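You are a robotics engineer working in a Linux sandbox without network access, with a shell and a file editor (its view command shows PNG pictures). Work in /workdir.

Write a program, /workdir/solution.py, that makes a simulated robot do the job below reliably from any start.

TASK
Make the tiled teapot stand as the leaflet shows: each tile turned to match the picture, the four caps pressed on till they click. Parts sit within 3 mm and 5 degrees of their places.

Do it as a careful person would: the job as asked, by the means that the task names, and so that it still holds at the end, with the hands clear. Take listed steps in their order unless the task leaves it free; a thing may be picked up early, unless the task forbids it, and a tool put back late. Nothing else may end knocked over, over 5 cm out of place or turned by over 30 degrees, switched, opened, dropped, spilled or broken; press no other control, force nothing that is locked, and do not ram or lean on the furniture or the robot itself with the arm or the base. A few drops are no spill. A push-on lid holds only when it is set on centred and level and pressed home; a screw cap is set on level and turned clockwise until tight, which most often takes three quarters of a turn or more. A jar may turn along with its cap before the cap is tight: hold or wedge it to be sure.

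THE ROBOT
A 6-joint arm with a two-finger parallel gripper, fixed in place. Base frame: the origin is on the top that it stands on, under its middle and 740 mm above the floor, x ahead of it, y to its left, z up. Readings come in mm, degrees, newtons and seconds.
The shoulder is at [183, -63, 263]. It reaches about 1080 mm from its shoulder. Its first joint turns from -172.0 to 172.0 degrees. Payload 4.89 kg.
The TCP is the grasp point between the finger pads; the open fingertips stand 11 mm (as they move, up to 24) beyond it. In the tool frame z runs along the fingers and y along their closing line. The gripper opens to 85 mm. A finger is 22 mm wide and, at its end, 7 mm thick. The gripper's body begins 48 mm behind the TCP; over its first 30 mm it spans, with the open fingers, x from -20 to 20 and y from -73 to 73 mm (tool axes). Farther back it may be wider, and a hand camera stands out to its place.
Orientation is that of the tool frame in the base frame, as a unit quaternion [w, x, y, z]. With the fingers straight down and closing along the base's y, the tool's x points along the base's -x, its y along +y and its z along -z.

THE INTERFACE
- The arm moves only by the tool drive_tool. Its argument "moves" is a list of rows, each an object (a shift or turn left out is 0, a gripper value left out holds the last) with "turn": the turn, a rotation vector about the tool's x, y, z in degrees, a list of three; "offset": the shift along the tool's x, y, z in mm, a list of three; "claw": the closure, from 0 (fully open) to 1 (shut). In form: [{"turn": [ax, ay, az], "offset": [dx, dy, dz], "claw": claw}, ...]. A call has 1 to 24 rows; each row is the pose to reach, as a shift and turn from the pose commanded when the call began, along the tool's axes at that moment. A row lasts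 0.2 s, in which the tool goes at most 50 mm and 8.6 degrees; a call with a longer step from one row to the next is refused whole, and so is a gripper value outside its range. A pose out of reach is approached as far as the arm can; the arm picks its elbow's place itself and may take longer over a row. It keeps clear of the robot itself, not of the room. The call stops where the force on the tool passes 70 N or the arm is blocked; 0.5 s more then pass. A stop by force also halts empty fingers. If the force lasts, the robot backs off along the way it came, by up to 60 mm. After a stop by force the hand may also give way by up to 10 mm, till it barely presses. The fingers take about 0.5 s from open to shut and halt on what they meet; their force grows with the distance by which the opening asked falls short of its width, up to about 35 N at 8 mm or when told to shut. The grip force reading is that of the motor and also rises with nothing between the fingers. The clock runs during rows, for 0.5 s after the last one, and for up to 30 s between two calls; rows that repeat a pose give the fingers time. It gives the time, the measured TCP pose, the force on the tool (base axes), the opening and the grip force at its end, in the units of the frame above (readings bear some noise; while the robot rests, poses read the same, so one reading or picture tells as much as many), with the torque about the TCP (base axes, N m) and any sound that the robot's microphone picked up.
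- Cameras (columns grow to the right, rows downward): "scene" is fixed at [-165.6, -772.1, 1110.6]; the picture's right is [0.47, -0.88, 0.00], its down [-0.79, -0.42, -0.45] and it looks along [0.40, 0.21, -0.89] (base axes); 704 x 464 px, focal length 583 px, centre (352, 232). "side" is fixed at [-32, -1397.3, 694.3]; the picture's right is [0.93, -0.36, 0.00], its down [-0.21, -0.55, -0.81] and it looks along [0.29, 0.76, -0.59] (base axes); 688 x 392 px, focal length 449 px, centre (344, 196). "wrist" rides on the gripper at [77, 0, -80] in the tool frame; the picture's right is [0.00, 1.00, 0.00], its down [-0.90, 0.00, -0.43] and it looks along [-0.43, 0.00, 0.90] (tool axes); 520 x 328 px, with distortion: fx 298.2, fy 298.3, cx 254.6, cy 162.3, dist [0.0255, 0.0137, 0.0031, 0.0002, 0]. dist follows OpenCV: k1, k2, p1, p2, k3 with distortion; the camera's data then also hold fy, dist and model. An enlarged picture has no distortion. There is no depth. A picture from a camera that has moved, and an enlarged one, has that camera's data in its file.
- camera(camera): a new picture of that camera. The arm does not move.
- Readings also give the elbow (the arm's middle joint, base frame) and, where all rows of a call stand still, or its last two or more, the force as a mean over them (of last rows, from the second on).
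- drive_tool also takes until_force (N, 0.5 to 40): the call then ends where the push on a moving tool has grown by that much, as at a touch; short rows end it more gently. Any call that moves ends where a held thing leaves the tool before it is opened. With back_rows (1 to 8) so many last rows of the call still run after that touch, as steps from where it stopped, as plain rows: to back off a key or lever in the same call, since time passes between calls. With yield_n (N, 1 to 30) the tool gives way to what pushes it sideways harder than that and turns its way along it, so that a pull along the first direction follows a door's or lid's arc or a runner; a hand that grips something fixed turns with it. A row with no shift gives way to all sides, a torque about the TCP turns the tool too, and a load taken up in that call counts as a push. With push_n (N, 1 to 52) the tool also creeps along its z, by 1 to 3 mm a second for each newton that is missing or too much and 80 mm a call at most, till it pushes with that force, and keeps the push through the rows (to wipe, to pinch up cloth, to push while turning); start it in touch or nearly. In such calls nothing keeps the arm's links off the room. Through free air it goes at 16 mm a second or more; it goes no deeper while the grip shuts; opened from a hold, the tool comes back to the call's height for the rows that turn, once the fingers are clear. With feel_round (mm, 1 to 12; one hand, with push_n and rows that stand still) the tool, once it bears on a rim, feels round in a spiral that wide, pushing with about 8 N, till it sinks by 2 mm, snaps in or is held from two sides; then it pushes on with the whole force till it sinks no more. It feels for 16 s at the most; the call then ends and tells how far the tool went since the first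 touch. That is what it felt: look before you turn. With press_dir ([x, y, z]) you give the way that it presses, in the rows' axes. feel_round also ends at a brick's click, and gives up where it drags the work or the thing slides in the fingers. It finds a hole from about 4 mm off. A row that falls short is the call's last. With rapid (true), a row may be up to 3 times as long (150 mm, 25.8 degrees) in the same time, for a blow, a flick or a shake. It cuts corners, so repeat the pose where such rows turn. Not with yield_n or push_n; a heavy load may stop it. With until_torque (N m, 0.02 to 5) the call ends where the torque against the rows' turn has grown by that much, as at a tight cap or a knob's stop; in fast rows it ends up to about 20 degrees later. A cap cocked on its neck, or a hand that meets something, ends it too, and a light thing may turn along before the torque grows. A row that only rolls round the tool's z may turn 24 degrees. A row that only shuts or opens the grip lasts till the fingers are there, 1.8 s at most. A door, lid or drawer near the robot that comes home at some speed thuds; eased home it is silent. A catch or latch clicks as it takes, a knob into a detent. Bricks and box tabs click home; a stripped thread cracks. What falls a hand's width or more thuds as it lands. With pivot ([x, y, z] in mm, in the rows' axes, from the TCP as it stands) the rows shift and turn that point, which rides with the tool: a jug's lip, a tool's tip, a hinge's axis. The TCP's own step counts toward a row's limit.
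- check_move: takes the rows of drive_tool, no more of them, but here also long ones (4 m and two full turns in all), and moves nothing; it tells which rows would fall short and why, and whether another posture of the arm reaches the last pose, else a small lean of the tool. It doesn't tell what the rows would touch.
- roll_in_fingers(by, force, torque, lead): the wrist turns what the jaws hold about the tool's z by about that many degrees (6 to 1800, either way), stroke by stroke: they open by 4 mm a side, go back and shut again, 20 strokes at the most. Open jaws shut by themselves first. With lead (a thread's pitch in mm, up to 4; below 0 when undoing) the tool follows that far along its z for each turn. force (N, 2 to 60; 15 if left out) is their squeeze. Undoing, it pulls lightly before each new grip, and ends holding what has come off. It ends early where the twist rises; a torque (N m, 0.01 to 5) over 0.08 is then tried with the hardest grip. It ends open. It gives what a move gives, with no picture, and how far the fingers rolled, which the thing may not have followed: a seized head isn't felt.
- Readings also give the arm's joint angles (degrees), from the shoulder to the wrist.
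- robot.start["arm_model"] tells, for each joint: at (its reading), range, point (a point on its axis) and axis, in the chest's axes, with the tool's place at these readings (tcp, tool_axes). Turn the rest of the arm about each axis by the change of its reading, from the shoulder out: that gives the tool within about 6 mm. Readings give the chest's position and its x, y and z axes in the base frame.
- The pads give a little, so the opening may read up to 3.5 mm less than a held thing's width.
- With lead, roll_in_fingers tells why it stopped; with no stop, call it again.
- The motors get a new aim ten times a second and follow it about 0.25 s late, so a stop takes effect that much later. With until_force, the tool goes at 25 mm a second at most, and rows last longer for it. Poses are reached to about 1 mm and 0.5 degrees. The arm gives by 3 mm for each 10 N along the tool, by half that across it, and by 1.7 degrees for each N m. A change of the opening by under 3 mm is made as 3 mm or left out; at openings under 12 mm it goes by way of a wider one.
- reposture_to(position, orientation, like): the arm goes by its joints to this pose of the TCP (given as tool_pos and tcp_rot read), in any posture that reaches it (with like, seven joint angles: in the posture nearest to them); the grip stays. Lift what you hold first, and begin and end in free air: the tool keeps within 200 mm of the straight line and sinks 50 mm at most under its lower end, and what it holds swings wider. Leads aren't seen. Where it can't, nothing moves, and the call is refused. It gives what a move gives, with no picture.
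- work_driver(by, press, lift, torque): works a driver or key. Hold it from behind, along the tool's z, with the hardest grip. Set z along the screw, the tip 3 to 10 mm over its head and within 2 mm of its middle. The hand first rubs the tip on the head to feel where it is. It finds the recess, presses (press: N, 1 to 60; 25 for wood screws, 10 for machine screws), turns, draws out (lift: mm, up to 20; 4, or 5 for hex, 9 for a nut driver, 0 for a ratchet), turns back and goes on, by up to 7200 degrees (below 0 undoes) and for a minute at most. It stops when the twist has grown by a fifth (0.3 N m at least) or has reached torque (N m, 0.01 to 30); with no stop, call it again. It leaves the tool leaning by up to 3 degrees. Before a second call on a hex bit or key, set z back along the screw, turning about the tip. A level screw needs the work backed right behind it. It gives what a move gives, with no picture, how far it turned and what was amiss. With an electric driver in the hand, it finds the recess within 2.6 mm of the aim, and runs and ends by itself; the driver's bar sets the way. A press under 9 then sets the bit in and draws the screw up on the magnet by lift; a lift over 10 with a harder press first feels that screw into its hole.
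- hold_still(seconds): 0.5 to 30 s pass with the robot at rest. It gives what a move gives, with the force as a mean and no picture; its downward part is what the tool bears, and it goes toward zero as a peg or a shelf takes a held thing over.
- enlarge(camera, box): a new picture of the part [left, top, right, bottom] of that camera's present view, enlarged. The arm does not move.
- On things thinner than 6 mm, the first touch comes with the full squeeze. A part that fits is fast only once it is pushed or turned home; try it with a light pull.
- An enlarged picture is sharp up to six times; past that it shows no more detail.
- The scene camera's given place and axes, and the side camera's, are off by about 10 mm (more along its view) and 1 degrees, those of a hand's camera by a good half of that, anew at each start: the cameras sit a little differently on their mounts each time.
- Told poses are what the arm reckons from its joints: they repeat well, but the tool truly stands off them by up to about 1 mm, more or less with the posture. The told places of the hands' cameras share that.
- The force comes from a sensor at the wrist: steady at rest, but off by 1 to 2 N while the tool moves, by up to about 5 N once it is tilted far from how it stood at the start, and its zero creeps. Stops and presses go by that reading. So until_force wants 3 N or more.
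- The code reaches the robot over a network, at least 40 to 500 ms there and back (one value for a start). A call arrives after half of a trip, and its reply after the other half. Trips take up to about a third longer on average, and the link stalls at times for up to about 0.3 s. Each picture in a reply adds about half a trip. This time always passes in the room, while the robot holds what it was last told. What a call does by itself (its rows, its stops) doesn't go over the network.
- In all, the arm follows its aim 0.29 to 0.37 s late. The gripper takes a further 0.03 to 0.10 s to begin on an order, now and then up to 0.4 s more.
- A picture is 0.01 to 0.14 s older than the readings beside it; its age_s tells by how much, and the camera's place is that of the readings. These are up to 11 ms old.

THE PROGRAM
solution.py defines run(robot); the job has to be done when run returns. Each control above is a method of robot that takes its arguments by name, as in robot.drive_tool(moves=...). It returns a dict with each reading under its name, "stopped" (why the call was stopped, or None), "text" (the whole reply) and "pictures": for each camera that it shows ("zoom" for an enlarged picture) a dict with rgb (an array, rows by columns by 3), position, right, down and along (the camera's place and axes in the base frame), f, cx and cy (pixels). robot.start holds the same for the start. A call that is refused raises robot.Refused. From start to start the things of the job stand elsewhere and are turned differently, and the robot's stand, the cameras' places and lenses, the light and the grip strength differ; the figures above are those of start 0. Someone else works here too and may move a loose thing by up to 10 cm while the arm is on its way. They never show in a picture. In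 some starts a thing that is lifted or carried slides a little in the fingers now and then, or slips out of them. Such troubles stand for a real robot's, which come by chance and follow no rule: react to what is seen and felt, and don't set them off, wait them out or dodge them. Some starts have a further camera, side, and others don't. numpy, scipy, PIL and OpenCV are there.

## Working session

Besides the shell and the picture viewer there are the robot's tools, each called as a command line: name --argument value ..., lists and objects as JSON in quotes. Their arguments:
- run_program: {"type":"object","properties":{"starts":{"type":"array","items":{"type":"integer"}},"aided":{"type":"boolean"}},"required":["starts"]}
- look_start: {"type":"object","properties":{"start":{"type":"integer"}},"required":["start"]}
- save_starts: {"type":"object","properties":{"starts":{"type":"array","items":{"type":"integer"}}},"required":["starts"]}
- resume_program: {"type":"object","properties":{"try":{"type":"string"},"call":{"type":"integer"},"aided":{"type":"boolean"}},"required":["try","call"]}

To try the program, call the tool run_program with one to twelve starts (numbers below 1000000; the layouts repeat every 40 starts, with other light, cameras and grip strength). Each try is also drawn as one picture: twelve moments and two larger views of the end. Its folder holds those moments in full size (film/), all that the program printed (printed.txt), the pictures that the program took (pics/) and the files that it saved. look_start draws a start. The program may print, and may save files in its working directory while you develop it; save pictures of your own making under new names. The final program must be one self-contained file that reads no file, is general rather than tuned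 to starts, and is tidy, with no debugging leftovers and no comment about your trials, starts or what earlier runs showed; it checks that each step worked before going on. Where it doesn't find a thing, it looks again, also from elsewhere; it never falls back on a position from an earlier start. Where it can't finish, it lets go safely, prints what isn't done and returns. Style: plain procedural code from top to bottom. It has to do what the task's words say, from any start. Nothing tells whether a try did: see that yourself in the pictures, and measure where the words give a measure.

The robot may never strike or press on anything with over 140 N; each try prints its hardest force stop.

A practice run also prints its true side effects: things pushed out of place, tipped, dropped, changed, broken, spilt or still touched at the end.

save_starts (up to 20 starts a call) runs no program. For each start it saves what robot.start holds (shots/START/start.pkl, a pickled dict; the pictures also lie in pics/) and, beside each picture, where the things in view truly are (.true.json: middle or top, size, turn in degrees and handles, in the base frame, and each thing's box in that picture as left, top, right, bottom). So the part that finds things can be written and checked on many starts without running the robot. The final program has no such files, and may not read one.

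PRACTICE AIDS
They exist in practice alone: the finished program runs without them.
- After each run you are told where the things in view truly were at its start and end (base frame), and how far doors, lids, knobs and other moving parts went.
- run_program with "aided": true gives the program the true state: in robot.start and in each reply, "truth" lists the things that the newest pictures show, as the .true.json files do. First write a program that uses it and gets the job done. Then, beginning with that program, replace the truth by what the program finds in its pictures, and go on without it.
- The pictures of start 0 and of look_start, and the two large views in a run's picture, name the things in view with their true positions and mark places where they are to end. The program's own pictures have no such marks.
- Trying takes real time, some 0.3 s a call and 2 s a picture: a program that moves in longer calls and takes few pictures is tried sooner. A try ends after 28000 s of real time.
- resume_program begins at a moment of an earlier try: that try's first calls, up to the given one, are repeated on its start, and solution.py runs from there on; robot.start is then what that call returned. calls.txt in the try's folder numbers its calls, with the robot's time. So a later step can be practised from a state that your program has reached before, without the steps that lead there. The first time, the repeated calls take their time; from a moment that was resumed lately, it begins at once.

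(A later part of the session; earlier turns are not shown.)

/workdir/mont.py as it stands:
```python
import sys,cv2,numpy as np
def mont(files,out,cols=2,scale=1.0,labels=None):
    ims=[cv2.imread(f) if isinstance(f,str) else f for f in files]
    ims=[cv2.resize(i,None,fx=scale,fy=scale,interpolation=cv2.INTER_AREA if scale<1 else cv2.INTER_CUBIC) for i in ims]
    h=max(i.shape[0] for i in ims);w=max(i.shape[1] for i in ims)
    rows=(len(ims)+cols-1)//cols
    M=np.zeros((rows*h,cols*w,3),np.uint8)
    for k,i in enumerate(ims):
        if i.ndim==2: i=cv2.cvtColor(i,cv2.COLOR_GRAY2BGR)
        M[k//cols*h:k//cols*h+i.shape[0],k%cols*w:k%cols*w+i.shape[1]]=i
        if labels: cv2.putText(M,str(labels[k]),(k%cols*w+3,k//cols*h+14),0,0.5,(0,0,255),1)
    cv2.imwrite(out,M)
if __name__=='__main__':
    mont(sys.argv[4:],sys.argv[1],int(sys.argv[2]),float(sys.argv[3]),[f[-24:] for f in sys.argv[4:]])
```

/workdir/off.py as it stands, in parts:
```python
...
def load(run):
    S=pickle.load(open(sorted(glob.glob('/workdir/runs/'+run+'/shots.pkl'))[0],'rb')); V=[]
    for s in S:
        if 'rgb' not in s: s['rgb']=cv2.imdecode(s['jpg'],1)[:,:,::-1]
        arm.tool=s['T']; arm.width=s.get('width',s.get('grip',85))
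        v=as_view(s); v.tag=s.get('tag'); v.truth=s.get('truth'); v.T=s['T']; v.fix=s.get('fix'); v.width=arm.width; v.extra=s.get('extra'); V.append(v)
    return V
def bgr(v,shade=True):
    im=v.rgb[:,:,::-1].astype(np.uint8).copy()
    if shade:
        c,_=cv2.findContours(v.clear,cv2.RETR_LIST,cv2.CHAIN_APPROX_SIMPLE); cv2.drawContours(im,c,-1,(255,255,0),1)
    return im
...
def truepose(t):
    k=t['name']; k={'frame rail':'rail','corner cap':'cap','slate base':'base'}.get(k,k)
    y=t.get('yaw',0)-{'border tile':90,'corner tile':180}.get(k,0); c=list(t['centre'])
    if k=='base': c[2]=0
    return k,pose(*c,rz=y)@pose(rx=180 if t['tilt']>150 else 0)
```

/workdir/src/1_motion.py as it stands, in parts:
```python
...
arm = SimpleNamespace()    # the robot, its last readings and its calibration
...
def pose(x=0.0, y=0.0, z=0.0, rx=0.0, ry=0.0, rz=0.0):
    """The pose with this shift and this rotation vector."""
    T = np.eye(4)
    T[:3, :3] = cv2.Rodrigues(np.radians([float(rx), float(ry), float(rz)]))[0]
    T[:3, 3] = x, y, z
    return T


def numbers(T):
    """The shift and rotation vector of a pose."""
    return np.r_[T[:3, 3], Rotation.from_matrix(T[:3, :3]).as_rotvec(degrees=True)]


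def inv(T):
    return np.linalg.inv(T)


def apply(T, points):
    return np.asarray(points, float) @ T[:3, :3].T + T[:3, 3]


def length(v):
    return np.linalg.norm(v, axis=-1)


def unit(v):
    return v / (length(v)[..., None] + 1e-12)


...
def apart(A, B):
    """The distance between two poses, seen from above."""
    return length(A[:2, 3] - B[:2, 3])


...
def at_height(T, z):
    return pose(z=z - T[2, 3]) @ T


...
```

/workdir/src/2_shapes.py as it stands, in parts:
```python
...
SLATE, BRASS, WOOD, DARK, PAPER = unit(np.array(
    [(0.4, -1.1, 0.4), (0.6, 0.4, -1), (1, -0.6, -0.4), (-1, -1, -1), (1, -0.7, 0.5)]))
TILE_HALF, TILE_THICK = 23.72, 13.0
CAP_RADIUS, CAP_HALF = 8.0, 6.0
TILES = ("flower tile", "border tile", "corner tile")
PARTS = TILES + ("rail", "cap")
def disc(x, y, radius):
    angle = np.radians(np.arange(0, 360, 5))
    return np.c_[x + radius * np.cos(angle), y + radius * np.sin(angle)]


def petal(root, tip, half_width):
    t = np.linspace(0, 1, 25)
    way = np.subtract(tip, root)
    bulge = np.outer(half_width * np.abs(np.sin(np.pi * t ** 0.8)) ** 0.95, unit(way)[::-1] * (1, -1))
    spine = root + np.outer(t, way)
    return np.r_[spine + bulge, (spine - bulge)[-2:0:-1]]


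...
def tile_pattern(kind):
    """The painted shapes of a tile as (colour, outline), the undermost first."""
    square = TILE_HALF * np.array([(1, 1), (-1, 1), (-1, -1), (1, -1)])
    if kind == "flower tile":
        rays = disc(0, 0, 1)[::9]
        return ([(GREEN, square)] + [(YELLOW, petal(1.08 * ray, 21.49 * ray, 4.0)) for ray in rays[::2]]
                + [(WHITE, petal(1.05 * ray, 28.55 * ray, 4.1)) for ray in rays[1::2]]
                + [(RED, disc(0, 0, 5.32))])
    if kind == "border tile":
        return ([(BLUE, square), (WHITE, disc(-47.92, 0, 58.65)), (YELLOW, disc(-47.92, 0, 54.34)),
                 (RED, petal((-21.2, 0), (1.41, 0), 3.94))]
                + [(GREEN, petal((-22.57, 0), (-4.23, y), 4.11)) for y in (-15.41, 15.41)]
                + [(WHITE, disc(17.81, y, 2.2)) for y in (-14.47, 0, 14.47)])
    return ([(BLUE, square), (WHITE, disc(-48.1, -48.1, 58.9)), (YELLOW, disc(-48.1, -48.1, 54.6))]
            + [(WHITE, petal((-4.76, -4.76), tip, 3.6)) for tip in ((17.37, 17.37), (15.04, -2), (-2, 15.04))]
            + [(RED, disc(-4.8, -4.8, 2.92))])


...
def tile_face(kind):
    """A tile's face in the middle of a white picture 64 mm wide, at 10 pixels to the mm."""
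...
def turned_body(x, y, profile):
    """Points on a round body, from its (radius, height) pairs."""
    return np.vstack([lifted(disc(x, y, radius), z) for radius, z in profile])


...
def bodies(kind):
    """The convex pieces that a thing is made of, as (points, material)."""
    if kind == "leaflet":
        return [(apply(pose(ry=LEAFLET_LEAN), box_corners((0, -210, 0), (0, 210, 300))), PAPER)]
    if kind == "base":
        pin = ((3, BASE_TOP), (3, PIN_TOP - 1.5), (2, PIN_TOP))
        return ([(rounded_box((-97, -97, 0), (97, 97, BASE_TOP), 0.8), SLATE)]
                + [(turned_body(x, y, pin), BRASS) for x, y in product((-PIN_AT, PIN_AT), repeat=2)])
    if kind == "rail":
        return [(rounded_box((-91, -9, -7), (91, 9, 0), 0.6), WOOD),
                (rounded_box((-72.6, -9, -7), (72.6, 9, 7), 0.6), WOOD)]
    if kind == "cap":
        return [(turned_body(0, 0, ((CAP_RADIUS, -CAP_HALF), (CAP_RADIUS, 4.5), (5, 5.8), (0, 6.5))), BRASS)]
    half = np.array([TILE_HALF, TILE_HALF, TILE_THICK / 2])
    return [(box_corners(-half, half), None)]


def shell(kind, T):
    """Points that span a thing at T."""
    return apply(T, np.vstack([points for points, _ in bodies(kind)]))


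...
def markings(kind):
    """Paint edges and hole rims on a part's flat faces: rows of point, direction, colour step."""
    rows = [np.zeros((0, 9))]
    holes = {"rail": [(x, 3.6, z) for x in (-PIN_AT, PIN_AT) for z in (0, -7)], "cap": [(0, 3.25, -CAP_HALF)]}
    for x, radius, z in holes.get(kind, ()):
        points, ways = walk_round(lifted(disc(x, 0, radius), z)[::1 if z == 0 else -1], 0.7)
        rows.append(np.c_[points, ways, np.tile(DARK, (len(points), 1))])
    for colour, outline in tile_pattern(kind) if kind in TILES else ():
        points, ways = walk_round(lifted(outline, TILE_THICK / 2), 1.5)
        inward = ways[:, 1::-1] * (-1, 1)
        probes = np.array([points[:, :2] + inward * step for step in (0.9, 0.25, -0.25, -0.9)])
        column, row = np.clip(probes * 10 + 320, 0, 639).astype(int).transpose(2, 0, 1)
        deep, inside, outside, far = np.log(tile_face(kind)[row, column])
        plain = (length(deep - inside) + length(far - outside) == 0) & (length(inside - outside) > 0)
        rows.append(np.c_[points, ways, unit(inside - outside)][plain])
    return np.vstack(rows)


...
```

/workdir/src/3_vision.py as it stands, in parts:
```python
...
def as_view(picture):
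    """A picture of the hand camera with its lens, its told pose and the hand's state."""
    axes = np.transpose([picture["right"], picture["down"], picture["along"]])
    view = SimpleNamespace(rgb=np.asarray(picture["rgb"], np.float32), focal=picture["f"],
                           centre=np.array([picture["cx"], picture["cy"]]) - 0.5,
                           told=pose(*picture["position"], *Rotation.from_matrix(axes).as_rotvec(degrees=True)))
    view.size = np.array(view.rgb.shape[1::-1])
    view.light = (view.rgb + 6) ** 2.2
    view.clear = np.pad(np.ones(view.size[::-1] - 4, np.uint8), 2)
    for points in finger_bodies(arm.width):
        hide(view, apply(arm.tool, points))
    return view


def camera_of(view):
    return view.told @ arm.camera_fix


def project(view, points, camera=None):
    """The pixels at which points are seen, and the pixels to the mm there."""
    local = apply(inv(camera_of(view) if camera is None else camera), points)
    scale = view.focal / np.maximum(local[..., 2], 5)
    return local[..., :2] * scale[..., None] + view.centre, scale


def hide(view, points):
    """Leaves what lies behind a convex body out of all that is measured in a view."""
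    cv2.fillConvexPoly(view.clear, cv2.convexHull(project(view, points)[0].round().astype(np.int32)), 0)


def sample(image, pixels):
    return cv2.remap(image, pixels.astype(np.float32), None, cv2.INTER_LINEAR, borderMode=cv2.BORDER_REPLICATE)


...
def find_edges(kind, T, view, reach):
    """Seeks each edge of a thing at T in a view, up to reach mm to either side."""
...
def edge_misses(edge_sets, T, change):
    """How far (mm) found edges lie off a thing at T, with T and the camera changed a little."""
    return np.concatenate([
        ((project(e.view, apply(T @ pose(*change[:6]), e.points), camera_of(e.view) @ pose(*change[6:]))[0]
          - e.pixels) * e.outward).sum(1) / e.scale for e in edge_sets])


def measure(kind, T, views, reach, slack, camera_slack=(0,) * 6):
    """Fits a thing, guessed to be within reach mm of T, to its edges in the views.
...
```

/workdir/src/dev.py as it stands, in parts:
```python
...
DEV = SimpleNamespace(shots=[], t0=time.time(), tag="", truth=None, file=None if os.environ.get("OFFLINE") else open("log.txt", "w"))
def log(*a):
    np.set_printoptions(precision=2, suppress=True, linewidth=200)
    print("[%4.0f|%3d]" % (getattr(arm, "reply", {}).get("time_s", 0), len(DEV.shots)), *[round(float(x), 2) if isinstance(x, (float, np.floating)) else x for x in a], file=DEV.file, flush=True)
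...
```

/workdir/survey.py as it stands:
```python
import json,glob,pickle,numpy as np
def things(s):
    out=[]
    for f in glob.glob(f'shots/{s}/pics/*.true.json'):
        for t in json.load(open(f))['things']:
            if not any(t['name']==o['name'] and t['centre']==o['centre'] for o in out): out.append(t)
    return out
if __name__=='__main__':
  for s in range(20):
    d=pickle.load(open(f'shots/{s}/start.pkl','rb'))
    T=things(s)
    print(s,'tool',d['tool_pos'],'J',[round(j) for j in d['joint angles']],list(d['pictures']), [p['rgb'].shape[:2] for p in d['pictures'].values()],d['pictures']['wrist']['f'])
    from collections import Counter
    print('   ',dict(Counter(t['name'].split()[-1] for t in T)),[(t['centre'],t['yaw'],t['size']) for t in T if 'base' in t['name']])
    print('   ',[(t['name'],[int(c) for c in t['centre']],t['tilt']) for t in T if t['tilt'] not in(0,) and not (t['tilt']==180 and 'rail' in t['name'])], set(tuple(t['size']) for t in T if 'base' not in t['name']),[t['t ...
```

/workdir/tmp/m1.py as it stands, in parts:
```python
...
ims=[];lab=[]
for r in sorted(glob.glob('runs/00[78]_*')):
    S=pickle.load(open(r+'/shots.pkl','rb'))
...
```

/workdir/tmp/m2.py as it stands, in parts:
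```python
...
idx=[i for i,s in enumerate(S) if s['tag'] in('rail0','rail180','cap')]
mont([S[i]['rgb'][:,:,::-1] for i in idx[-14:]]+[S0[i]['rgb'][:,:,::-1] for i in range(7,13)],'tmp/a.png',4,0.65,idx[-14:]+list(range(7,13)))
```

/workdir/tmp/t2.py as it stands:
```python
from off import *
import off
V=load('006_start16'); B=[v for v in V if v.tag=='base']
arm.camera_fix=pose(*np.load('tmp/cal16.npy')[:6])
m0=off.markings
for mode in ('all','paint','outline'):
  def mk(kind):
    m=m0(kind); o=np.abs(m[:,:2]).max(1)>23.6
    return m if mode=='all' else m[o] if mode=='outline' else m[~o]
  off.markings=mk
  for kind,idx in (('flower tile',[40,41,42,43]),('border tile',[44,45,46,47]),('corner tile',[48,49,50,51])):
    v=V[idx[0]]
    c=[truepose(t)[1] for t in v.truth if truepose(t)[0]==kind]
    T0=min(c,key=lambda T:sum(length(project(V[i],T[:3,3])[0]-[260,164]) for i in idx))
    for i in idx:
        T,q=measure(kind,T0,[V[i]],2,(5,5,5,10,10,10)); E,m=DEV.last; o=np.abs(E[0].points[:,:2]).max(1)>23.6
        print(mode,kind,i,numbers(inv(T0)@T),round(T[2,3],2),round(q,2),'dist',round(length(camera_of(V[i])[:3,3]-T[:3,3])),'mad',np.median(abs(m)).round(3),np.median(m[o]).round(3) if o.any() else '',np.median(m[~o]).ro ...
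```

```bash
cd /workdir && python - <<'E'
s=open('src/2_shapes.py').read()
s=s.replace("petal(1.08 * ray, 21.49 * ray, 4.0)","petal(0.55 * ray, 21.67 * ray, 3.97)").replace("petal(1.05 * ray, 28.55 * ray, 4.1)","petal(0.2 * ray, 28.67 * ray, 4.11)")
s=s.replace("disc(-47.92, 0, 58.65)","disc(-47.9, 0, 58.65)").replace("disc(-47.92, 0, 54.34)","disc(-47.9, 0, 54.3)").replace("petal((-21.2, 0), (1.41, 0), 3.94)","petal((-20.6, 0), (1.38, 0), 3.87)").replace("petal((-22.57, 0), (-4.23, y), 4.11)) for y in (-15.41, 15.41)","petal((-22.5, 0), (-4.2, y), 4.07)) for y in (-15.44, 15.44)")
s=s.replace("disc(-48.1, -48.1, 58.9)","disc(-48.3, -48.3, 59.2)").replace("disc(-48.1, -48.1, 54.6)","disc(-48.3, -48.3, 54.84)").replace("petal((-4.76, -4.76), tip, 3.6)) for tip in ((17.37, 17.37), (15.04, -2), (-2, 15.04))","petal((-4.7, -4.7), tip, 3.64)) for tip in ((17.6, 17.6), (15.17, -2), (-2, 15.17))")
s=s.replace("for colour, outline in tile_pattern(kind) if kind in TILES else ():","for _, outline in tile_pattern(kind)[1:] if kind in TILES else ():")
open('src/2_shapes.py','w').write(s)
E
cat > tmp/t4.py <<'E'
from off import *
import off
from scipy.optimize import minimize
V=load('006_start16')
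arm.camera_fix=pose(*np.load('tmp/cal16.npy')[:6])
b0=off.bodies
idx=[76,77,78,79]
T0=min([truepose(t)[1] for t in V[76].truth if truepose(t)[0]=='cap'],key=lambda T:sum(length(project(V[i],T[:3,3])[0]-[260,164]) for i in idx))
def cost(p,show=False):
    off.bodies=lambda k:[(turned_body(0,0,((p[0]-.3,-6),(p[0],-5.7),(p[0],p[1]),(p[0]-.5,p[2]),(4,p[3]),(0,p[4]))),BRASS)]
    out=[]
    for i in idx:
        T,q=measure('cap',at_height(T0,6),[V[i]],1,(5,5,0,0,0,0)); out.append(DEV.last[1])
        if show: print(numbers(T),numbers(measure('cap',T,[V[i]],1,(5,5,5,0,0,0))[0]),numbers(measure('cap',T,[V[i]],1,(5,5,5,10,10,0))[0]))
    return np.mean(np.minimum(abs(np.concatenate(out)),.2))
r=minimize(cost,[7.95,4.2,4.7,5.8,6.5],method='Nelder-Mead',options=dict(maxfev=200));print(r.x,r.fun);cost(r.x,True)
off.bodies=b0
for idx in ([52,53,54],[55,56,57],[58,59,60],[61,62,63],[64,65,66],[67,68,69],[70,71,72],[73,74,75]):
    T0=min([truepose(t)[1] for t in V[76].truth if truepose(t)[0]=='rail'],key=lambda T:sum(min(length(project(V[i],apply(T,[s*82,0,0]))[0]-[260,164]) for s in(-1,1)) for i in ([56,57] if idx[0]<64 else [68,69])))
    T,q=measure('rail',T0,[V[i] for i in idx],2,(5,5,5,10,10,10));E,m=DEV.last
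    P=np.vstack([e.points for e in E]); z=np.arange(len(P))>=len(E[0].points)
    hole=z&(np.hypot(abs(P[:,0])-82,P[:,1])<4); end=z&(abs(P[:,0])>90.5); side=z&~hole&~end
    print(idx,numbers(inv(T0)@T),round(q,2),'hole,end,side',[np.median(m[k]).round(2) for k in(hole,end,side)])
E
python tmp/t4.py; python tmp/t2.py 2>&1 | head -12
```

```text
[7.89 4.69 5.07 5.51 5.72] 0.058600146081786
[ 124.11 -766.43    6.     -0.     -0.   -161.  ] [ 124.11 -766.39    6.08   -0.     -0.   -161.  ] [ 124.12 -766.69    5.64    0.23    3.68 -160.96]
[ 123.93 -766.83    6.     -0.     -0.   -161.  ] [ 124.14 -766.82    5.64   -0.     -0.   -161.  ] [ 124.5  -766.82    5.08   -3.35    1.31 -160.96]
[ 123.58 -766.62    6.     -0.     -0.   -161.  ] [ 123.82 -766.61    5.8    -0.     -0.   -161.  ] [ 124.   -766.62    5.64    1.44    0.65 -160.99]
[ 123.34 -766.56    6.     -0.     -0.   -161.  ] [ 123.69 -766.55    5.79   -0.     -0.   -161.  ] [ 123.88 -766.56    5.69    1.12    0.3  -161.  ]
[52, 53, 54] [-0.19  0.02 -0.89 -0.86 -0.58 -0.03] 0.8 hole,end,side [np.float64(0.03), np.float64(-0.08), np.float64(-0.03)]
[55, 56, 57] [ 0.19 -0.27 -0.03 -2.52  0.27  0.11] 0.88 hole,end,side [np.float64(-0.03), np.float64(-0.02), np.float64(-0.02)]
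[58, 59, 60] [-0.2  -0.03 -0.24  0.68 -0.09 -0.11] 0.89 hole,end,side [np.float64(0.01), np.float64(-0.0), np.float64(-0.05)]
[61, 62, 63] [-0.44 -0.03  0.05  0.69 -0.1   0.03] 0.81 hole,end,side [np.float64(-0.04), np.float64(0.03), np.float64(0.0)]
[64, 65, 66] [0.04 0.08 2.13 0.17 1.37 0.07] 0.75 hole,end,side [np.float64(0.03), np.float64(-0.03), np.float64(-0.15)]
[67, 68, 69] [-0.    0.07 -0.08 -0.93  0.    0.08] 0.91 hole,end,side [np.float64(0.03), np.float64(-0.04), np.float64(-0.04)]
[70, 71, 72] [-0.07  0.1   0.3   0.15  0.08  0.13] 0.89 hole,end,side [np.float64(0.06), np.float64(0.01), np.float64(-0.01)]
[73, 74, 75] [-0.16 -0.25  0.14  0.37  0.15 -0.02] 0.73 hole,end,side [np.float64(-0.01), np.float64(-0.06), np.float64(-0.05)]
numpy/_core/fromnumeric.py:3860: RuntimeWarning: Mean of empty slice.
  return _methods._mean(a, axis=axis, dtype=dtype,
numpy/_core/_methods.py:144: RuntimeWarning: invalid value encountered in scalar divide
  ret = ret.dtype.type(ret / rcount)
all flower tile 40 [-0.03 -0.22 -0.4  -0.21 -0.04 -0.23] 15.6 0.94 dist 155 mad 0.018  0.003
all flower tile 41 [-0.03 -0.27 -0.16 -0.49 -0.23 -0.26] 15.84 0.91 dist 165 mad 0.023  0.003
all flower tile 42 [-0.2  -0.05 -0.73  0.07  0.07 -0.19] 15.27 0.94 dist 156 mad 0.017  0.002
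all flower tile 43 [-0.13 -0.08 -0.45  0.12  0.04 -0.22] 15.55 0.95 dist 156 mad 0.018  0.001
all border tile 44 [-0.25  0.1  -0.42  0.06  0.1  -0.4 ] 15.58 1.0 dist 156 mad 0.02  0.004
all border tile 45 [-0.42  0.05 -0.45  0.09  0.04 -0.4 ] 15.55 1.0 dist 165 mad 0.015  -0.002
all border tile 46 [-0.22  0.17 -0.56  0.17  0.1  -0.45] 15.44 1.0 dist 156 mad 0.019  0.006
all border tile 47 [-0.27  0.09 -0.38 -0.03  0.1  -0.44] 15.62 1.0 dist 156 mad 0.017  0.002
```

```bash
cd /workdir && python - <<'E'
s=open('src/2_shapes.py').read()
s=s.replace("""        return [(turned_body(0, 0, ((CAP_RADIUS, -CAP_HALF), (CAP_RADIUS, 4.5), (5, 5.8), (0, 6.5))), BRASS)]""","""        profile = ((7.5, -CAP_HALF), (7.92, -5.6), (7.92, 4.4), (7.4, 4.8), (4, 5.4), (0, 5.8))
        return [(turned_body(0, 0, profile), BRASS)]""").replace("CAP_RADIUS, CAP_HALF = 8.0, 6.0","CAP_HALF = 6.0")
open('src/2_shapes.py','w').write(s)
E
cat > src/4_spot.py <<'E'


# ---------------------------------------------------------------- spotting things

CELL = 2.0                 # the size of a pixel in a plan view


def plan_view(views, middle, radius, z):
    """The views laid onto the level plane at height z, as if seen from straight above."""
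    steps = np.arange(-radius, radius + 1, CELL)
    places = np.dstack(np.meshgrid(middle[0] + steps, middle[1] + steps, z))
    rgb, weight = 0, 0
    for view in views:
        pixels = project(view, places)[0]
        steepness = unit(camera_of(view)[:3, 3] - places)[..., 2]
        share = sample(view.clear, pixels) * (steepness > 0.62) * steepness ** 12
        shrink = CELL * view.focal / (camera_of(view)[2, 3] - z)
        rgb = rgb + share[..., None] * sample(cv2.GaussianBlur(view.rgb, (0, 0), 0.35 * shrink), pixels)
        weight = weight + share
    rgb = (rgb / (weight[..., None] + 1e-9)).astype(np.float32)
    shades = np.where(weight[..., None] > 0, np.log(rgb + 10), np.nan).astype(np.float32)
    return SimpleNamespace(places=places, rgb=rgb, shades=shades, known=weight > 0)


def outline_probes(kind):
    """Pairs of points just inside and outside a thing's outline, and a telling contrast."""
    if kind == "leaflet":
        return [((6, y), (-8, y)) for y in np.linspace(-200, 200, 21)], 0.15
    if kind == "cap":
        return [(3 * ray, 16 * ray) for ray in disc(0, 0, 1)[::6]], 0.35
    if kind == "base":
        side = [((90, y), (106, y)) for y in np.linspace(-80, 80, 6)]
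        return np.r_[side, np.flip(side, 2), np.negative(side), -np.flip(side, 2)], 0.15
    side = [((x, 3), (x, 17)) for x in np.linspace(-80, 80, 9)] + [((84, y), (99, y)) for y in (-3, 3)]
    return np.r_[side, np.negative(side)], 0.1


def outline_scores(kind, plan):
    """For each heading, how well a thing's outline fits at each place of a plan view."""
    probes, contrast = outline_probes(kind)
    layer = cv2.GaussianBlur(plan.shades @ bodies(kind)[0][1].astype(np.float32), (3, 3), 1) / contrast
    size, rim = len(layer), 110
    layer = np.pad(layer, rim, constant_values=np.nan)
    for yaw in range(0, {"leaflet": 360, "base": 90, "rail": 180, "cap": 1}[kind], 3):
        cells = np.round(probes @ pose(rz=yaw)[:2, :2].T / CELL).astype(int) + rim
        score = np.zeros((size, size), np.float32)
        for (x0, y0), (x1, y1) in cells:
            step = layer[y0:y0 + size, x0:x0 + size] - layer[y1:y1 + size, x1:x1 + size]
            score += cv2.patchNaNs(step, 0).clip(-1, 1)
        yield yaw, score / len(cells)


def pattern_scores(kind, plan):
    """For each heading, how well a tile's pattern matches at each place of a plan view."""
    cells = CELL * np.dstack(np.meshgrid(np.arange(-12, 13), np.arange(-12, 13)))
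    inside = (length(cells) < 24.5).astype(np.float32)
    emphasis = np.eye(3, dtype=np.float32) - 0.17
    picture = plan.rgb @ emphasis
    spread = cv2.filter2D(picture ** 2, -1, inside) - cv2.filter2D(picture, -1, inside) ** 2 / inside.sum()
    spread = np.sqrt(spread.sum(2) + 12 ** 2 * inside.sum())
    whole = cv2.filter2D(plan.known.astype(np.float32), -1, inside) > 0.95 * inside.sum()
    face = cv2.GaussianBlur(tile_face(kind), (0, 0), 13) @ emphasis
    for yaw in range(0, 90 if kind == "flower tile" else 360, 9):
        pattern = sample(face, cells @ pose(rz=yaw)[:2, :2] * 10 + 319.5)
        pattern = (pattern - pattern[inside > 0].mean(0)) * inside[..., None]
        match = cv2.matchTemplate(picture, pattern / np.linalg.norm(pattern), cv2.TM_CCORR)
        yield yaw, np.pad(match, 12) * whole / spread


def spot(kind, plan, least=0.55):
    """Rough poses of the things of a kind in a plan view, as (score, pose), the best first."""
    best, yaws = np.zeros((2, *plan.known.shape), np.float32)
    for yaw, score in (pattern_scores if kind in TILES else outline_scores)(kind, plan):
        score = cv2.GaussianBlur(score, (0, 0), 0.5 if kind in TILES else 1.2)
        yaws[score > best] = yaw
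        best = np.maximum(best, score)
    found = []
    while best.max() > least and len(found) < 12:
        cell = np.unravel_index(best.argmax(), best.shape)
        T = pose(*plan.places[cell], rz=yaws[cell])
        found.append((best[cell], T))
        half = np.abs(bodies(kind)[0][0][:, :2]).max(0)
        best[(np.abs(apply(inv(T), plan.places)[..., :2]) < half + 8).all(2)] = 0
    return found
E
cat > tmp/t5.py <<'E'
from off import *
from survey import things
ims=[]
for run in sorted(glob.glob('runs/00[78]_*')):
    run=run[5:]; arm.camera_fix=np.eye(4)
    V=load(run); S=[v for v in V if v.tag=='survey']; s=int(run.split('start')[1])%40
    TR=[truepose(t) for t in things(s)]; TB=[T for k,T in TR if k=='base'][0]
    sc=pickle.load(open(f'shots/{s}/start.pkl','rb'))['pictures']['scene'];mid=(sc["position"] - sc["along"] * sc["position"][2] / sc["along"][2])[:2]
    t=time.time(); P=plan_view(S,mid,560,12); c=spot('base',P)
    print(run,'base',[(round(float(a),2),round(apart(T,TB))) for a,T in c],round(time.time()-t,1))
    B=[v for v in V if v.tag=='base']
    T,q=measure('base',at_height(c[0][1],0),B,20,(20,20,0,0,0,5),(5,5,5,1,1,1)); print('   ',numbers(T),round(q,2),numbers(arm.camera_fix))
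    T,q=measure('base',T,B+[v for v in V if v.tag=='basez'],2,(20,20,0,0,0,5),(5,5,5,1,1,1)); print('   ',numbers(T),round(q,2),numbers(arm.camera_fix))
    t=time.time(); c=spot('leaflet',plan_view(S,T[:2,3],450,0),.3); L=c[0][1]
    L2,q=measure('leaflet',L,S,20,(20,30,0,0,0,5))
    print('    leaflet',[(round(float(a),2),round(apart(T,TB))) for a,T in c[:4]],numbers(inv(L)@L2),round(q,2),round(time.time()-t,1))
    for v in S: hide(v,shell('leaflet',L2)); hide(v,shell('base',T))
    P=plan_view(S,mid,560,12); im=P.rgb[:,:,::-1].astype(np.uint8).copy()
    for kind in PARTS:
        t=time.time(); c=[]
        for v in S: c+=spot(kind,plan_view([v],v.T[:2,3],330,{'rail':15,'cap':9}.get(kind,20)))
        c.sort(key=lambda a:-a[0]); keep=[]
        for a,X in c:
            if all(apart(X,Y)>22 for _,Y in keep): keep.append((a,X))
        tr=[X for k,X in TR if k==kind]
        print('   ',kind,len(tr),[(round(float(a),2),round(min([apart(X,Y) for Y in tr]+[999]))) for a,X in keep[:9]],round(time.time()-t,1))
        for a,X in keep:
            if kind in('cap','rail'):
                p=tuple(((X[:2,3]-P.places[0,0,:2])/2).astype(int).tolist()); cv2.circle(im,p,7,(255,0,255) if kind=='cap' else (255,0,0),1); cv2.putText(im,'%d'%(a*100),(p[0]+7,p[1]),0,.35,(0,0,255))
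    ims.append(im)
mont(ims[:6],'tmp/a.png',3,1);mont(ims[6:],'tmp/b.png',2,1)
E
python tmp/t5.py
```

```text
007_start0 base [(0.82, 6)] 0.5
    [ 341.14 -580.51    0.      0.      0.     82.02] 0.84 [  4.18  -4.39 -11.51  -0.15   0.37   0.33]
    [ 341.16 -580.44    0.      0.      0.     82.05] 0.68 [  4.54  -4.01 -11.77  -0.09   0.33   0.26]
    leaflet [(0.79, 156), (0.71, 207), (0.69, 345), (0.67, 160)] [-0.7  -3.69  0.    0.    0.   -0.19] 0.23 0.9
    flower tile 1 [(0.83, 3)] 1.7
    border tile 4 [(0.94, 3), (0.91, 0), (0.91, 2), (0.9, 3), (0.71, 104), (0.71, 118), (0.69, 80), (0.68, 188), (0.68, 32)] 5.1
    corner tile 4 [(0.94, 2), (0.92, 2), (0.92, 3), (0.92, 1), (0.67, 87), (0.64, 186), (0.64, 121), (0.59, 66), (0.58, 50)] 5.0
    rail 4 [(1.0, 1), (0.99, 4), (0.99, 5), (0.98, 3), (0.7, 40), (0.67, 460), (0.67, 479), (0.64, 582), (0.6, 635)] 1.1
    cap 2 [(0.99, 501), (0.99, 353), (0.98, 64), (0.97, 57), (0.97, 1), (0.91, 4), (0.8, 414), (0.79, 438), (0.79, 619)] 0.2
007_start8 base [(0.91, 7)] 0.4
    [ 275.57 -555.79    0.      0.      0.     -0.63] 0.81 [-4.83  1.03 -6.65 -0.62  0.58 -0.08]
    [ 275.59 -555.89    0.      0.      0.      0.06] 0.64 [-6.02  2.08 -6.81 -0.43  0.89 -0.69]
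    leaflet [(0.76, 161), (0.69, 164), (0.65, 361), (0.64, 386)] [ -1.04 -11.87   0.     0.     0.     1.87] 0.19 0.9
    flower tile 1 [(0.82, 2)] 1.6
    border tile 4 [(0.94, 8), (0.94, 3), (0.93, 8), (0.93, 9), (0.75, 141), (0.7, 56), (0.7, 89), (0.69, 93), (0.68, 105)] 5.1
    corner tile 4 [(0.95, 6), (0.94, 6), (0.93, 8), (0.92, 4), (0.75, 118), (0.74, 117), (0.71, 142), (0.69, 80), (0.68, 93)] 5.1
    rail 4 [(0.97, 3), (0.97, 3), (0.97, 3), (0.85, 7), (0.72, 602), (0.7, 34), (0.68, 608), (0.61, 687), (0.61, 454)] 1.1
    cap 2 [(0.99, 395), (0.99, 519), (0.99, 540), (0.99, 533), (0.98, 144), (0.98, 4), (0.98, 1), (0.9, 503), (0.9, 211)] 0.2
008_start1 base [(0.8, 9)] 0.4
    [ 347.46 -563.87    0.      0.      0.     75.69] 0.84 [ 1.48 -3.9  -8.76  0.41 -0.55 -0.6 ]
    [ 347.49 -563.81    0.      0.      0.     76.47] 0.69 [ 0.31 -3.33 -9.05  0.51 -0.26 -1.32]
    leaflet [(0.77, 178), (0.7, 163), (0.67, 171), (0.65, 376)] [ 2.75 -1.87  0.    0.    0.    2.22] 0.22 0.9
    flower tile 1 [(0.85, 7)] 1.6
    border tile 4 [(0.93, 7), (0.92, 2), (0.92, 2), (0.91, 2), (0.7, 101), (0.69, 115), (0.69, 84), (0.68, 94), (0.68, 140)] 5.1
    corner tile 4 [(0.93, 8), (0.91, 2), (0.9, 7), (0.89, 6), (0.7, 41), (0.69, 149), (0.66, 137), (0.64, 141), (0.63, 143)] 5.1
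    rail 4 [(1.0, 4), (0.99, 5), (0.99, 6), (0.88, 6), (0.68, 84), (0.66, 625), (0.66, 431), (0.64, 564), (0.62, 510)] 1.1
    cap 2 [(0.99, 591), (0.99, 393), (0.97, 75), (0.96, 153), (0.85, 8), (0.85, 9), (0.81, 689), (0.79, 443), (0.77, 668)] 0.3
008_start11 base [(0.92, 6)] 0.5
    [406.16  56.29   0.     0.     0.    43.7 ] 0.85 [ 1.55 -0.1   3.77 -0.28 -0.53 -0.49]
    [406.14  56.33   0.     0.     0.    42.54] 0.7 [ 3.52  0.51  3.65 -0.17 -1.04  0.55]
    leaflet [(0.84, 288), (0.79, 205), (0.72, 423), (0.71, 167)] [ 23.66 -12.24   0.     0.     0.     4.77] 0.04 1.0
    flower tile 1 [(0.8, 5)] 2.1
    border tile 4 [(0.86, 6), (0.63, 149), (0.63, 287), (0.61, 86), (0.59, 402), (0.57, 53), (0.56, 431), (0.56, 553), (0.56, 398)] 6.4
    corner tile 4 [(0.67, 117), (0.65, 183), (0.64, 186), (0.6, 380), (0.6, 448), (0.58, 534), (0.58, 484), (0.57, 410), (0.57, 429)] 6.3
    rail 4 [(1.0, 9), (0.99, 4), (0.99, 5), (0.99, 7), (0.63, 114), (0.6, 402), (0.6, 216), (0.6, 440), (0.59, 186)] 1.4
    cap 2 [(0.99, 213), (0.98, 562), (0.96, 538), (0.94, 2), (0.93, 5), (0.91, 149), (0.89, 662), (0.88, 504), (0.85, 585)] 0.4
008_start15 base [(0.93, 14)] 0.5
    [ 530.14 -270.15    0.      0.      0.     33.66] 0.85 [ 2.17  5.97 -3.1  -0.63 -0.14 -0.32]
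    [ 530.11 -270.2     0.      0.      0.     35.4 ] 0.69 [-0.12  6.43 -3.15 -0.53  0.54 -1.93]
    leaflet [(0.71, 231), (0.65, 369), (0.65, 264), (0.62, 393)] [ 4.08  8.75  0.    0.    0.   -0.61] 0.16 0.9
    flower tile 1 [(0.83, 3)] 1.9
    border tile 4 [(0.92, 5), (0.89, 7), (0.89, 5), (0.68, 113), (0.68, 144), (0.64, 139), (0.63, 117), (0.62, 101), (0.62, 715)] 5.7
    corner tile 4 [(0.91, 9), (0.81, 5), (0.78, 3), (0.7, 138), (0.67, 152), (0.66, 173), (0.65, 151), (0.62, 38), (0.62, 160)] 5.7
    rail 4 [(1.0, 13), (0.99, 6), (0.99, 5), (0.98, 10), (0.72, 53), (0.66, 638), (0.58, 130), (0.55, 39)] 1.2
    cap 2 [(0.99, 315), (0.99, 8), (0.98, 527), (0.98, 96), (0.97, 73), (0.95, 8), (0.85, 374), (0.84, 332), (0.83, 647)] 0.3
008_start17 base [(0.7, 5)] 0.4
    [329.43  73.88   0.     0.     0.    39.58] 0.8 [-0.59 -3.27 -6.11 -0.29  0.36  0.33]
    [329.45  73.91   0.     0.     0.    40.55] 0.65 [-1.93 -2.54 -6.39 -0.15  0.72 -0.56]
    leaflet [(0.91, 406), (0.78, 215), (0.77, 301), (0.76, 223)] [ 0.57 -4.06  0.    0.    0.   -0.49] 0.1 0.9
    flower tile 1 [(0.84, 1)] 1.5
    border tile 4 [(0.93, 2), (0.69, 103), (0.68, 95), (0.65, 107), (0.63, 278), (0.62, 2), (0.59, 32), (0.56, 393)] 4.4
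    corner tile 4 [(0.93, 2), (0.62, 122), (0.58, 146), (0.56, 32), (0.55, 518)] 4.4
    rail 4 [(1.0, 4), (0.99, 4), (0.99, 5), (0.98, 5), (0.73, 47), (0.68, 49), (0.62, 481), (0.56, 539), (0.56, 520)] 1.0
    cap 2 [(0.98, 502), (0.96, 450), (0.94, 113), (0.93, 70), (0.87, 415), (0.86, 5), (0.82, 396), (0.8, 344), (0.8, 3)] 0.3
008_start19 base [(0.91, 5)] 0.4
    [ 342.68 -571.32    0.      0.      0.     77.25] 0.83 [ 3.72 -2.85 -3.55  0.02 -0.04  0.02]
    [ 342.64 -571.18    0.      0.      0.     76.37] 0.68 [ 5.3  -2.17 -3.72  0.13 -0.43  0.83]
    leaflet [(0.96, 172), (0.77, 180), (0.75, 301), (0.68, 142)] [-3.01  0.18  0.    0.    0.   -0.33] 0.25 0.8
    flower tile 1 [(0.87, 3)] 1.6
    border tile 4 [(0.94, 3), (0.93, 4), (0.92, 3), (0.92, 2), (0.72, 91), (0.71, 118), (0.68, 79), (0.67, 32), (0.67, 111)] 5.0
    corner tile 4 [(0.94, 3), (0.92, 3), (0.92, 2), (0.92, 2), (0.7, 142), (0.67, 151), (0.66, 41), (0.65, 139), (0.64, 86)] 5.0
    rail 4 [(1.0, 5), (1.0, 4), (0.99, 2), (0.93, 2), (0.71, 461), (0.64, 591), (0.6, 639), (0.59, 619), (0.57, 510)] 1.1
    cap 2 [(1.0, 625), (0.99, 419), (0.99, 5), (0.98, 80), (0.93, 540), (0.93, 118), (0.89, 6), (0.85, 547), (0.82, 510)] 0.2
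008_start46 base [(0.93, 8)] 0.4
    [ 291.15 -573.      0.      0.      0.     -0.09] 0.85 [-7.93 -0.17 -3.5  -0.34  0.4  -0.72]
    [ 291.2  -573.02    0.      0.      0.      0.81] 0.69 [-9.22  0.4  -3.66 -0.26  0.76 -1.55]
    leaflet [(0.89, 160), (0.76, 199), (0.67, 348), (0.63, 420)] [4.11 1.52 0.   0.   0.   1.71] 0.27 0.9
    flower tile 1 [(0.84, 3)] 1.7
    border tile 4 [(0.94, 6), (0.93, 2), (0.9, 4), (0.69, 71), (0.67, 125), (0.67, 188), (0.66, 118), (0.66, 53), (0.66, 102)] 5.2
    corner tile 4 [(0.94, 3), (0.93, 7), (0.92, 6), (0.69, 83), (0.69, 70), (0.66, 97), (0.66, 119), (0.64, 110), (0.61, 423)] 5.2
    rail 4 [(0.99, 7), (0.99, 6), (0.99, 5), (0.94, 4), (0.72, 554), (0.64, 592), (0.62, 587), (0.61, 547), (0.61, 473)] 1.1
    cap 2 [(0.99, 382), (0.98, 3), (0.98, 557), (0.97, 6), (0.96, 93), (0.84, 175), (0.81, 657), (0.79, 636), (0.79, 614)] 0.2
008_start5 base [(0.73, 10)] 0.4
    [411.42  89.23   0.     0.     0.    52.84] 0.83 [ -1.55 -10.16  -8.9   -0.36   0.12  -0.76]
    [411.37  89.33   0.     0.     0.    52.93] 0.68 [-1.83 -9.54 -9.11 -0.25  0.2  -0.82]
    leaflet [(0.97, 154), (0.67, 454), (0.66, 191), (0.62, 222)] [ 2.01 10.48  0.    0.    0.   -0.49] 0.23 0.9
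    flower tile 1 [(0.83, 1)] 1.5
    border tile 4 [(0.94, 3), (0.93, 4), (0.83, 3), (0.76, 46), (0.69, 94), (0.69, 80), (0.68, 56), (0.67, 55), (0.67, 83)] 4.5
    corner tile 4 [(0.95, 2), (0.94, 2), (0.7, 112), (0.65, 86), (0.63, 113), (0.61, 547), (0.6, 592), (0.59, 502), (0.59, 146)] 4.5
    rail 4 [(1.0, 4), (0.99, 5), (0.99, 3), (0.99, 2), (0.77, 49), (0.61, 54), (0.57, 474), (0.55, 471), (0.55, 88)] 1.0
    cap 2 [(0.99, 529), (0.99, 102), (0.98, 147), (0.98, 2), (0.98, 500), (0.84, 1), (0.8, 594), (0.8, 434), (0.76, 626)] 0.2
008_start9 base [(0.88, 4)] 0.4
    [ 296.05 -565.79    0.      0.      0.     10.58] 0.84 [ 4.88 -0.19 -7.27  0.36 -0.21  0.17]
    [ 296.06 -565.82    0.      0.      0.     10.53] 0.72 [ 4.99 -0.19 -7.49  0.36 -0.23  0.2 ]
    leaflet [(0.87, 247), (0.73, 158), (0.7, 184), (0.69, 414)] [0.3  6.   0.   0.   0.   0.69] 0.25 0.9
    flower tile 1 [(0.86, 1)] 1.7
    border tile 4 [(0.92, 3), (0.92, 1), (0.91, 1), (0.91, 1), (0.7, 122), (0.7, 65), (0.7, 118), (0.69, 90), (0.68, 34)] 5.0
    corner tile 4 [(0.93, 2), (0.93, 3), (0.91, 1), (0.91, 0), (0.7, 41), (0.67, 101), (0.61, 42), (0.61, 145), (0.61, 76)] 5.1
    rail 4 [(1.0, 4), (1.0, 2), (0.98, 4), (0.98, 3), (0.71, 535), (0.63, 435), (0.62, 74), (0.61, 578), (0.58, 492)] 1.1
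    cap 2 [(0.99, 423), (0.98, 601), (0.98, 52), (0.96, 2), (0.95, 1), (0.95, 117), (0.87, 527), (0.87, 598), (0.83, 555)] 0.3
```

View /workdir/tmp/a.png

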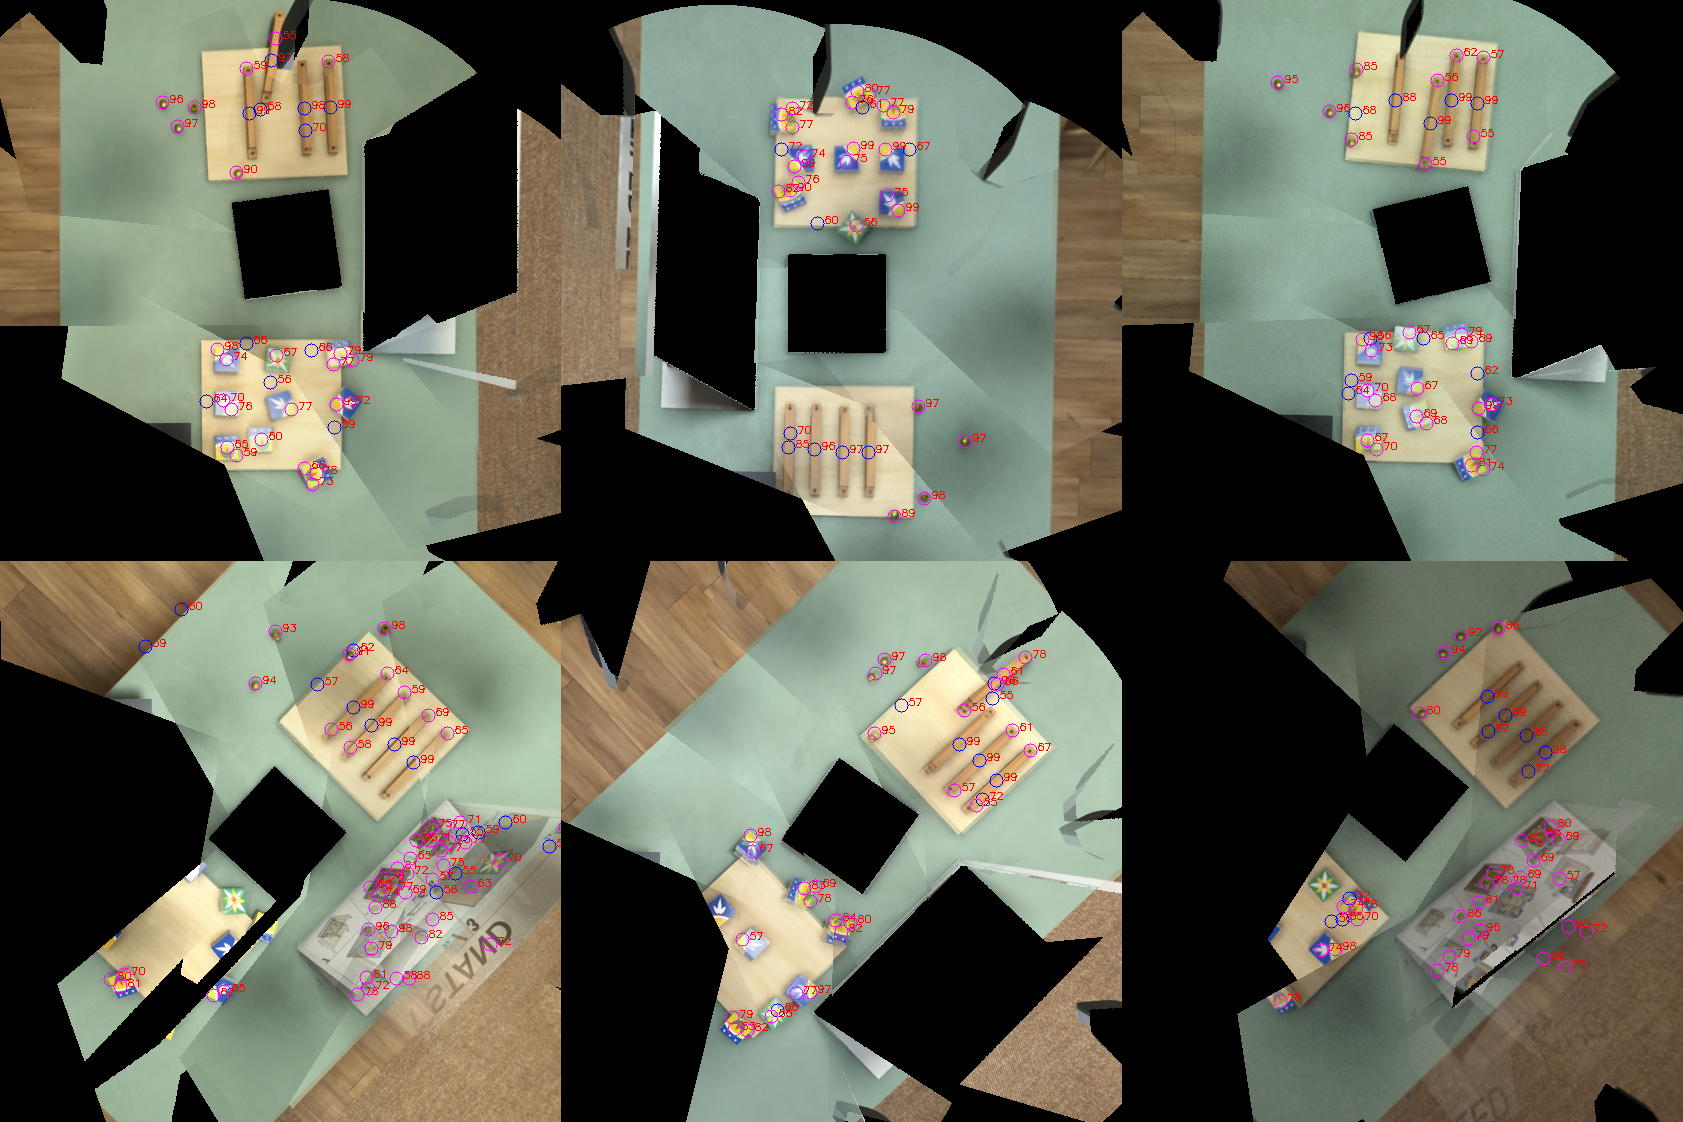

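```bash
cd /workdir && cat > tmp/t6.py <<'E'
from off import *
import off
V=load('006_start16'); arm.camera_fix=pose(*np.load('tmp/cal16.npy')[:6])
mont([bgr(v,False) for v in V[:5]]+[bgr(V[70],False)],'tmp/a.png',3,1)
for run in ('008_start19','008_start46','008_start5','008_start9'):
    arm.camera_fix=np.eye(4); V=load(run); S=[v for v in V if v.tag=='survey'];B=[v for v in V if v.tag=='base']
    T=truepose(V[0].truth[0])[1]
    T,q=measure('base',T,B+S,20,(20,20,0,0,0,5),(7,7,7,1,1,1)); print('   ',numbers(T),round(q,2),numbers(arm.camera_fix))
    L=spot('leaflet',plan_view(S,T[:2,3],450,0),.3)[0][1]
    L2,q=measure('leaflet',L,S,20,(20,30,5,0,5,5));print(numbers(inv(L)@L2),q)
    E=[find_edges('leaflet',L2,v,6) for v in S];m=edge_misses(E,L2,np.zeros(12));P=np.vstack([e.points for e in E])
    print([np.percentile(m[k],[25,50,75]) for k in (P[:,2]<1,P[:,2]>259,P[:,1]>209,P[:,1]<-209) if k.any()])
E
python tmp/t6.py
```

```text
    [ 342.72 -571.37    0.     -0.     -0.   -102.9 ] 0.82 [ 3.79 -2.5  -3.68  0.09 -0.07  0.17]
[-2.66 -0.44  5.92  0.    0.32  0.5 ] 0.5244444444444445
[array([-0.07,  0.03,  0.11]), array([-0.08, -0.04,  0.03]), array([-1.23, -0.67,  0.02]), array([-0.53, -0.38, -0.24])]
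    [ 291.17 -573.03    0.     -0.     -0.    -90.45] 0.81 [-6.99  0.84 -3.81 -0.14  0.18 -0.41]
[-1.32 13.49  5.74  0.    0.04  0.48] 0.5920000000000001
[array([-0.09, -0.  ,  0.1 ]), array([-1.57, -1.5 , -1.34]), array([-0.22, -0.07,  0.15]), array([-0.22, -0.15, -0.01])]
    [411.44  89.24   0.     0.     0.   -37.74] 0.68 [-0.11 -8.76 -9.06 -0.09 -0.2  -0.24]
[-0.81 -5.23  5.71 -0.    0.07 -0.55] 0.6304128902316214
[array([-0.13, -0.02,  0.07]), array([-0.39, -0.36, -0.32]), array([-0.45,  0.01,  0.07]), array([-0.1 , -0.05,  0.03])]
    [ 296.05 -565.81    0.      0.      0.    -79.48] 0.81 [ 4.89  0.49 -7.41  0.49 -0.22  0.21]
[-2.21  7.16  5.82 -0.    0.39  0.6 ] 0.527927927927928
[array([-0.11, -0.02,  0.07]), array([-0.1 , -0.08, -0.05]), array([-0.12, -0.  ,  0.24]), array([-0.1 ,  0.13,  0.22])]
```

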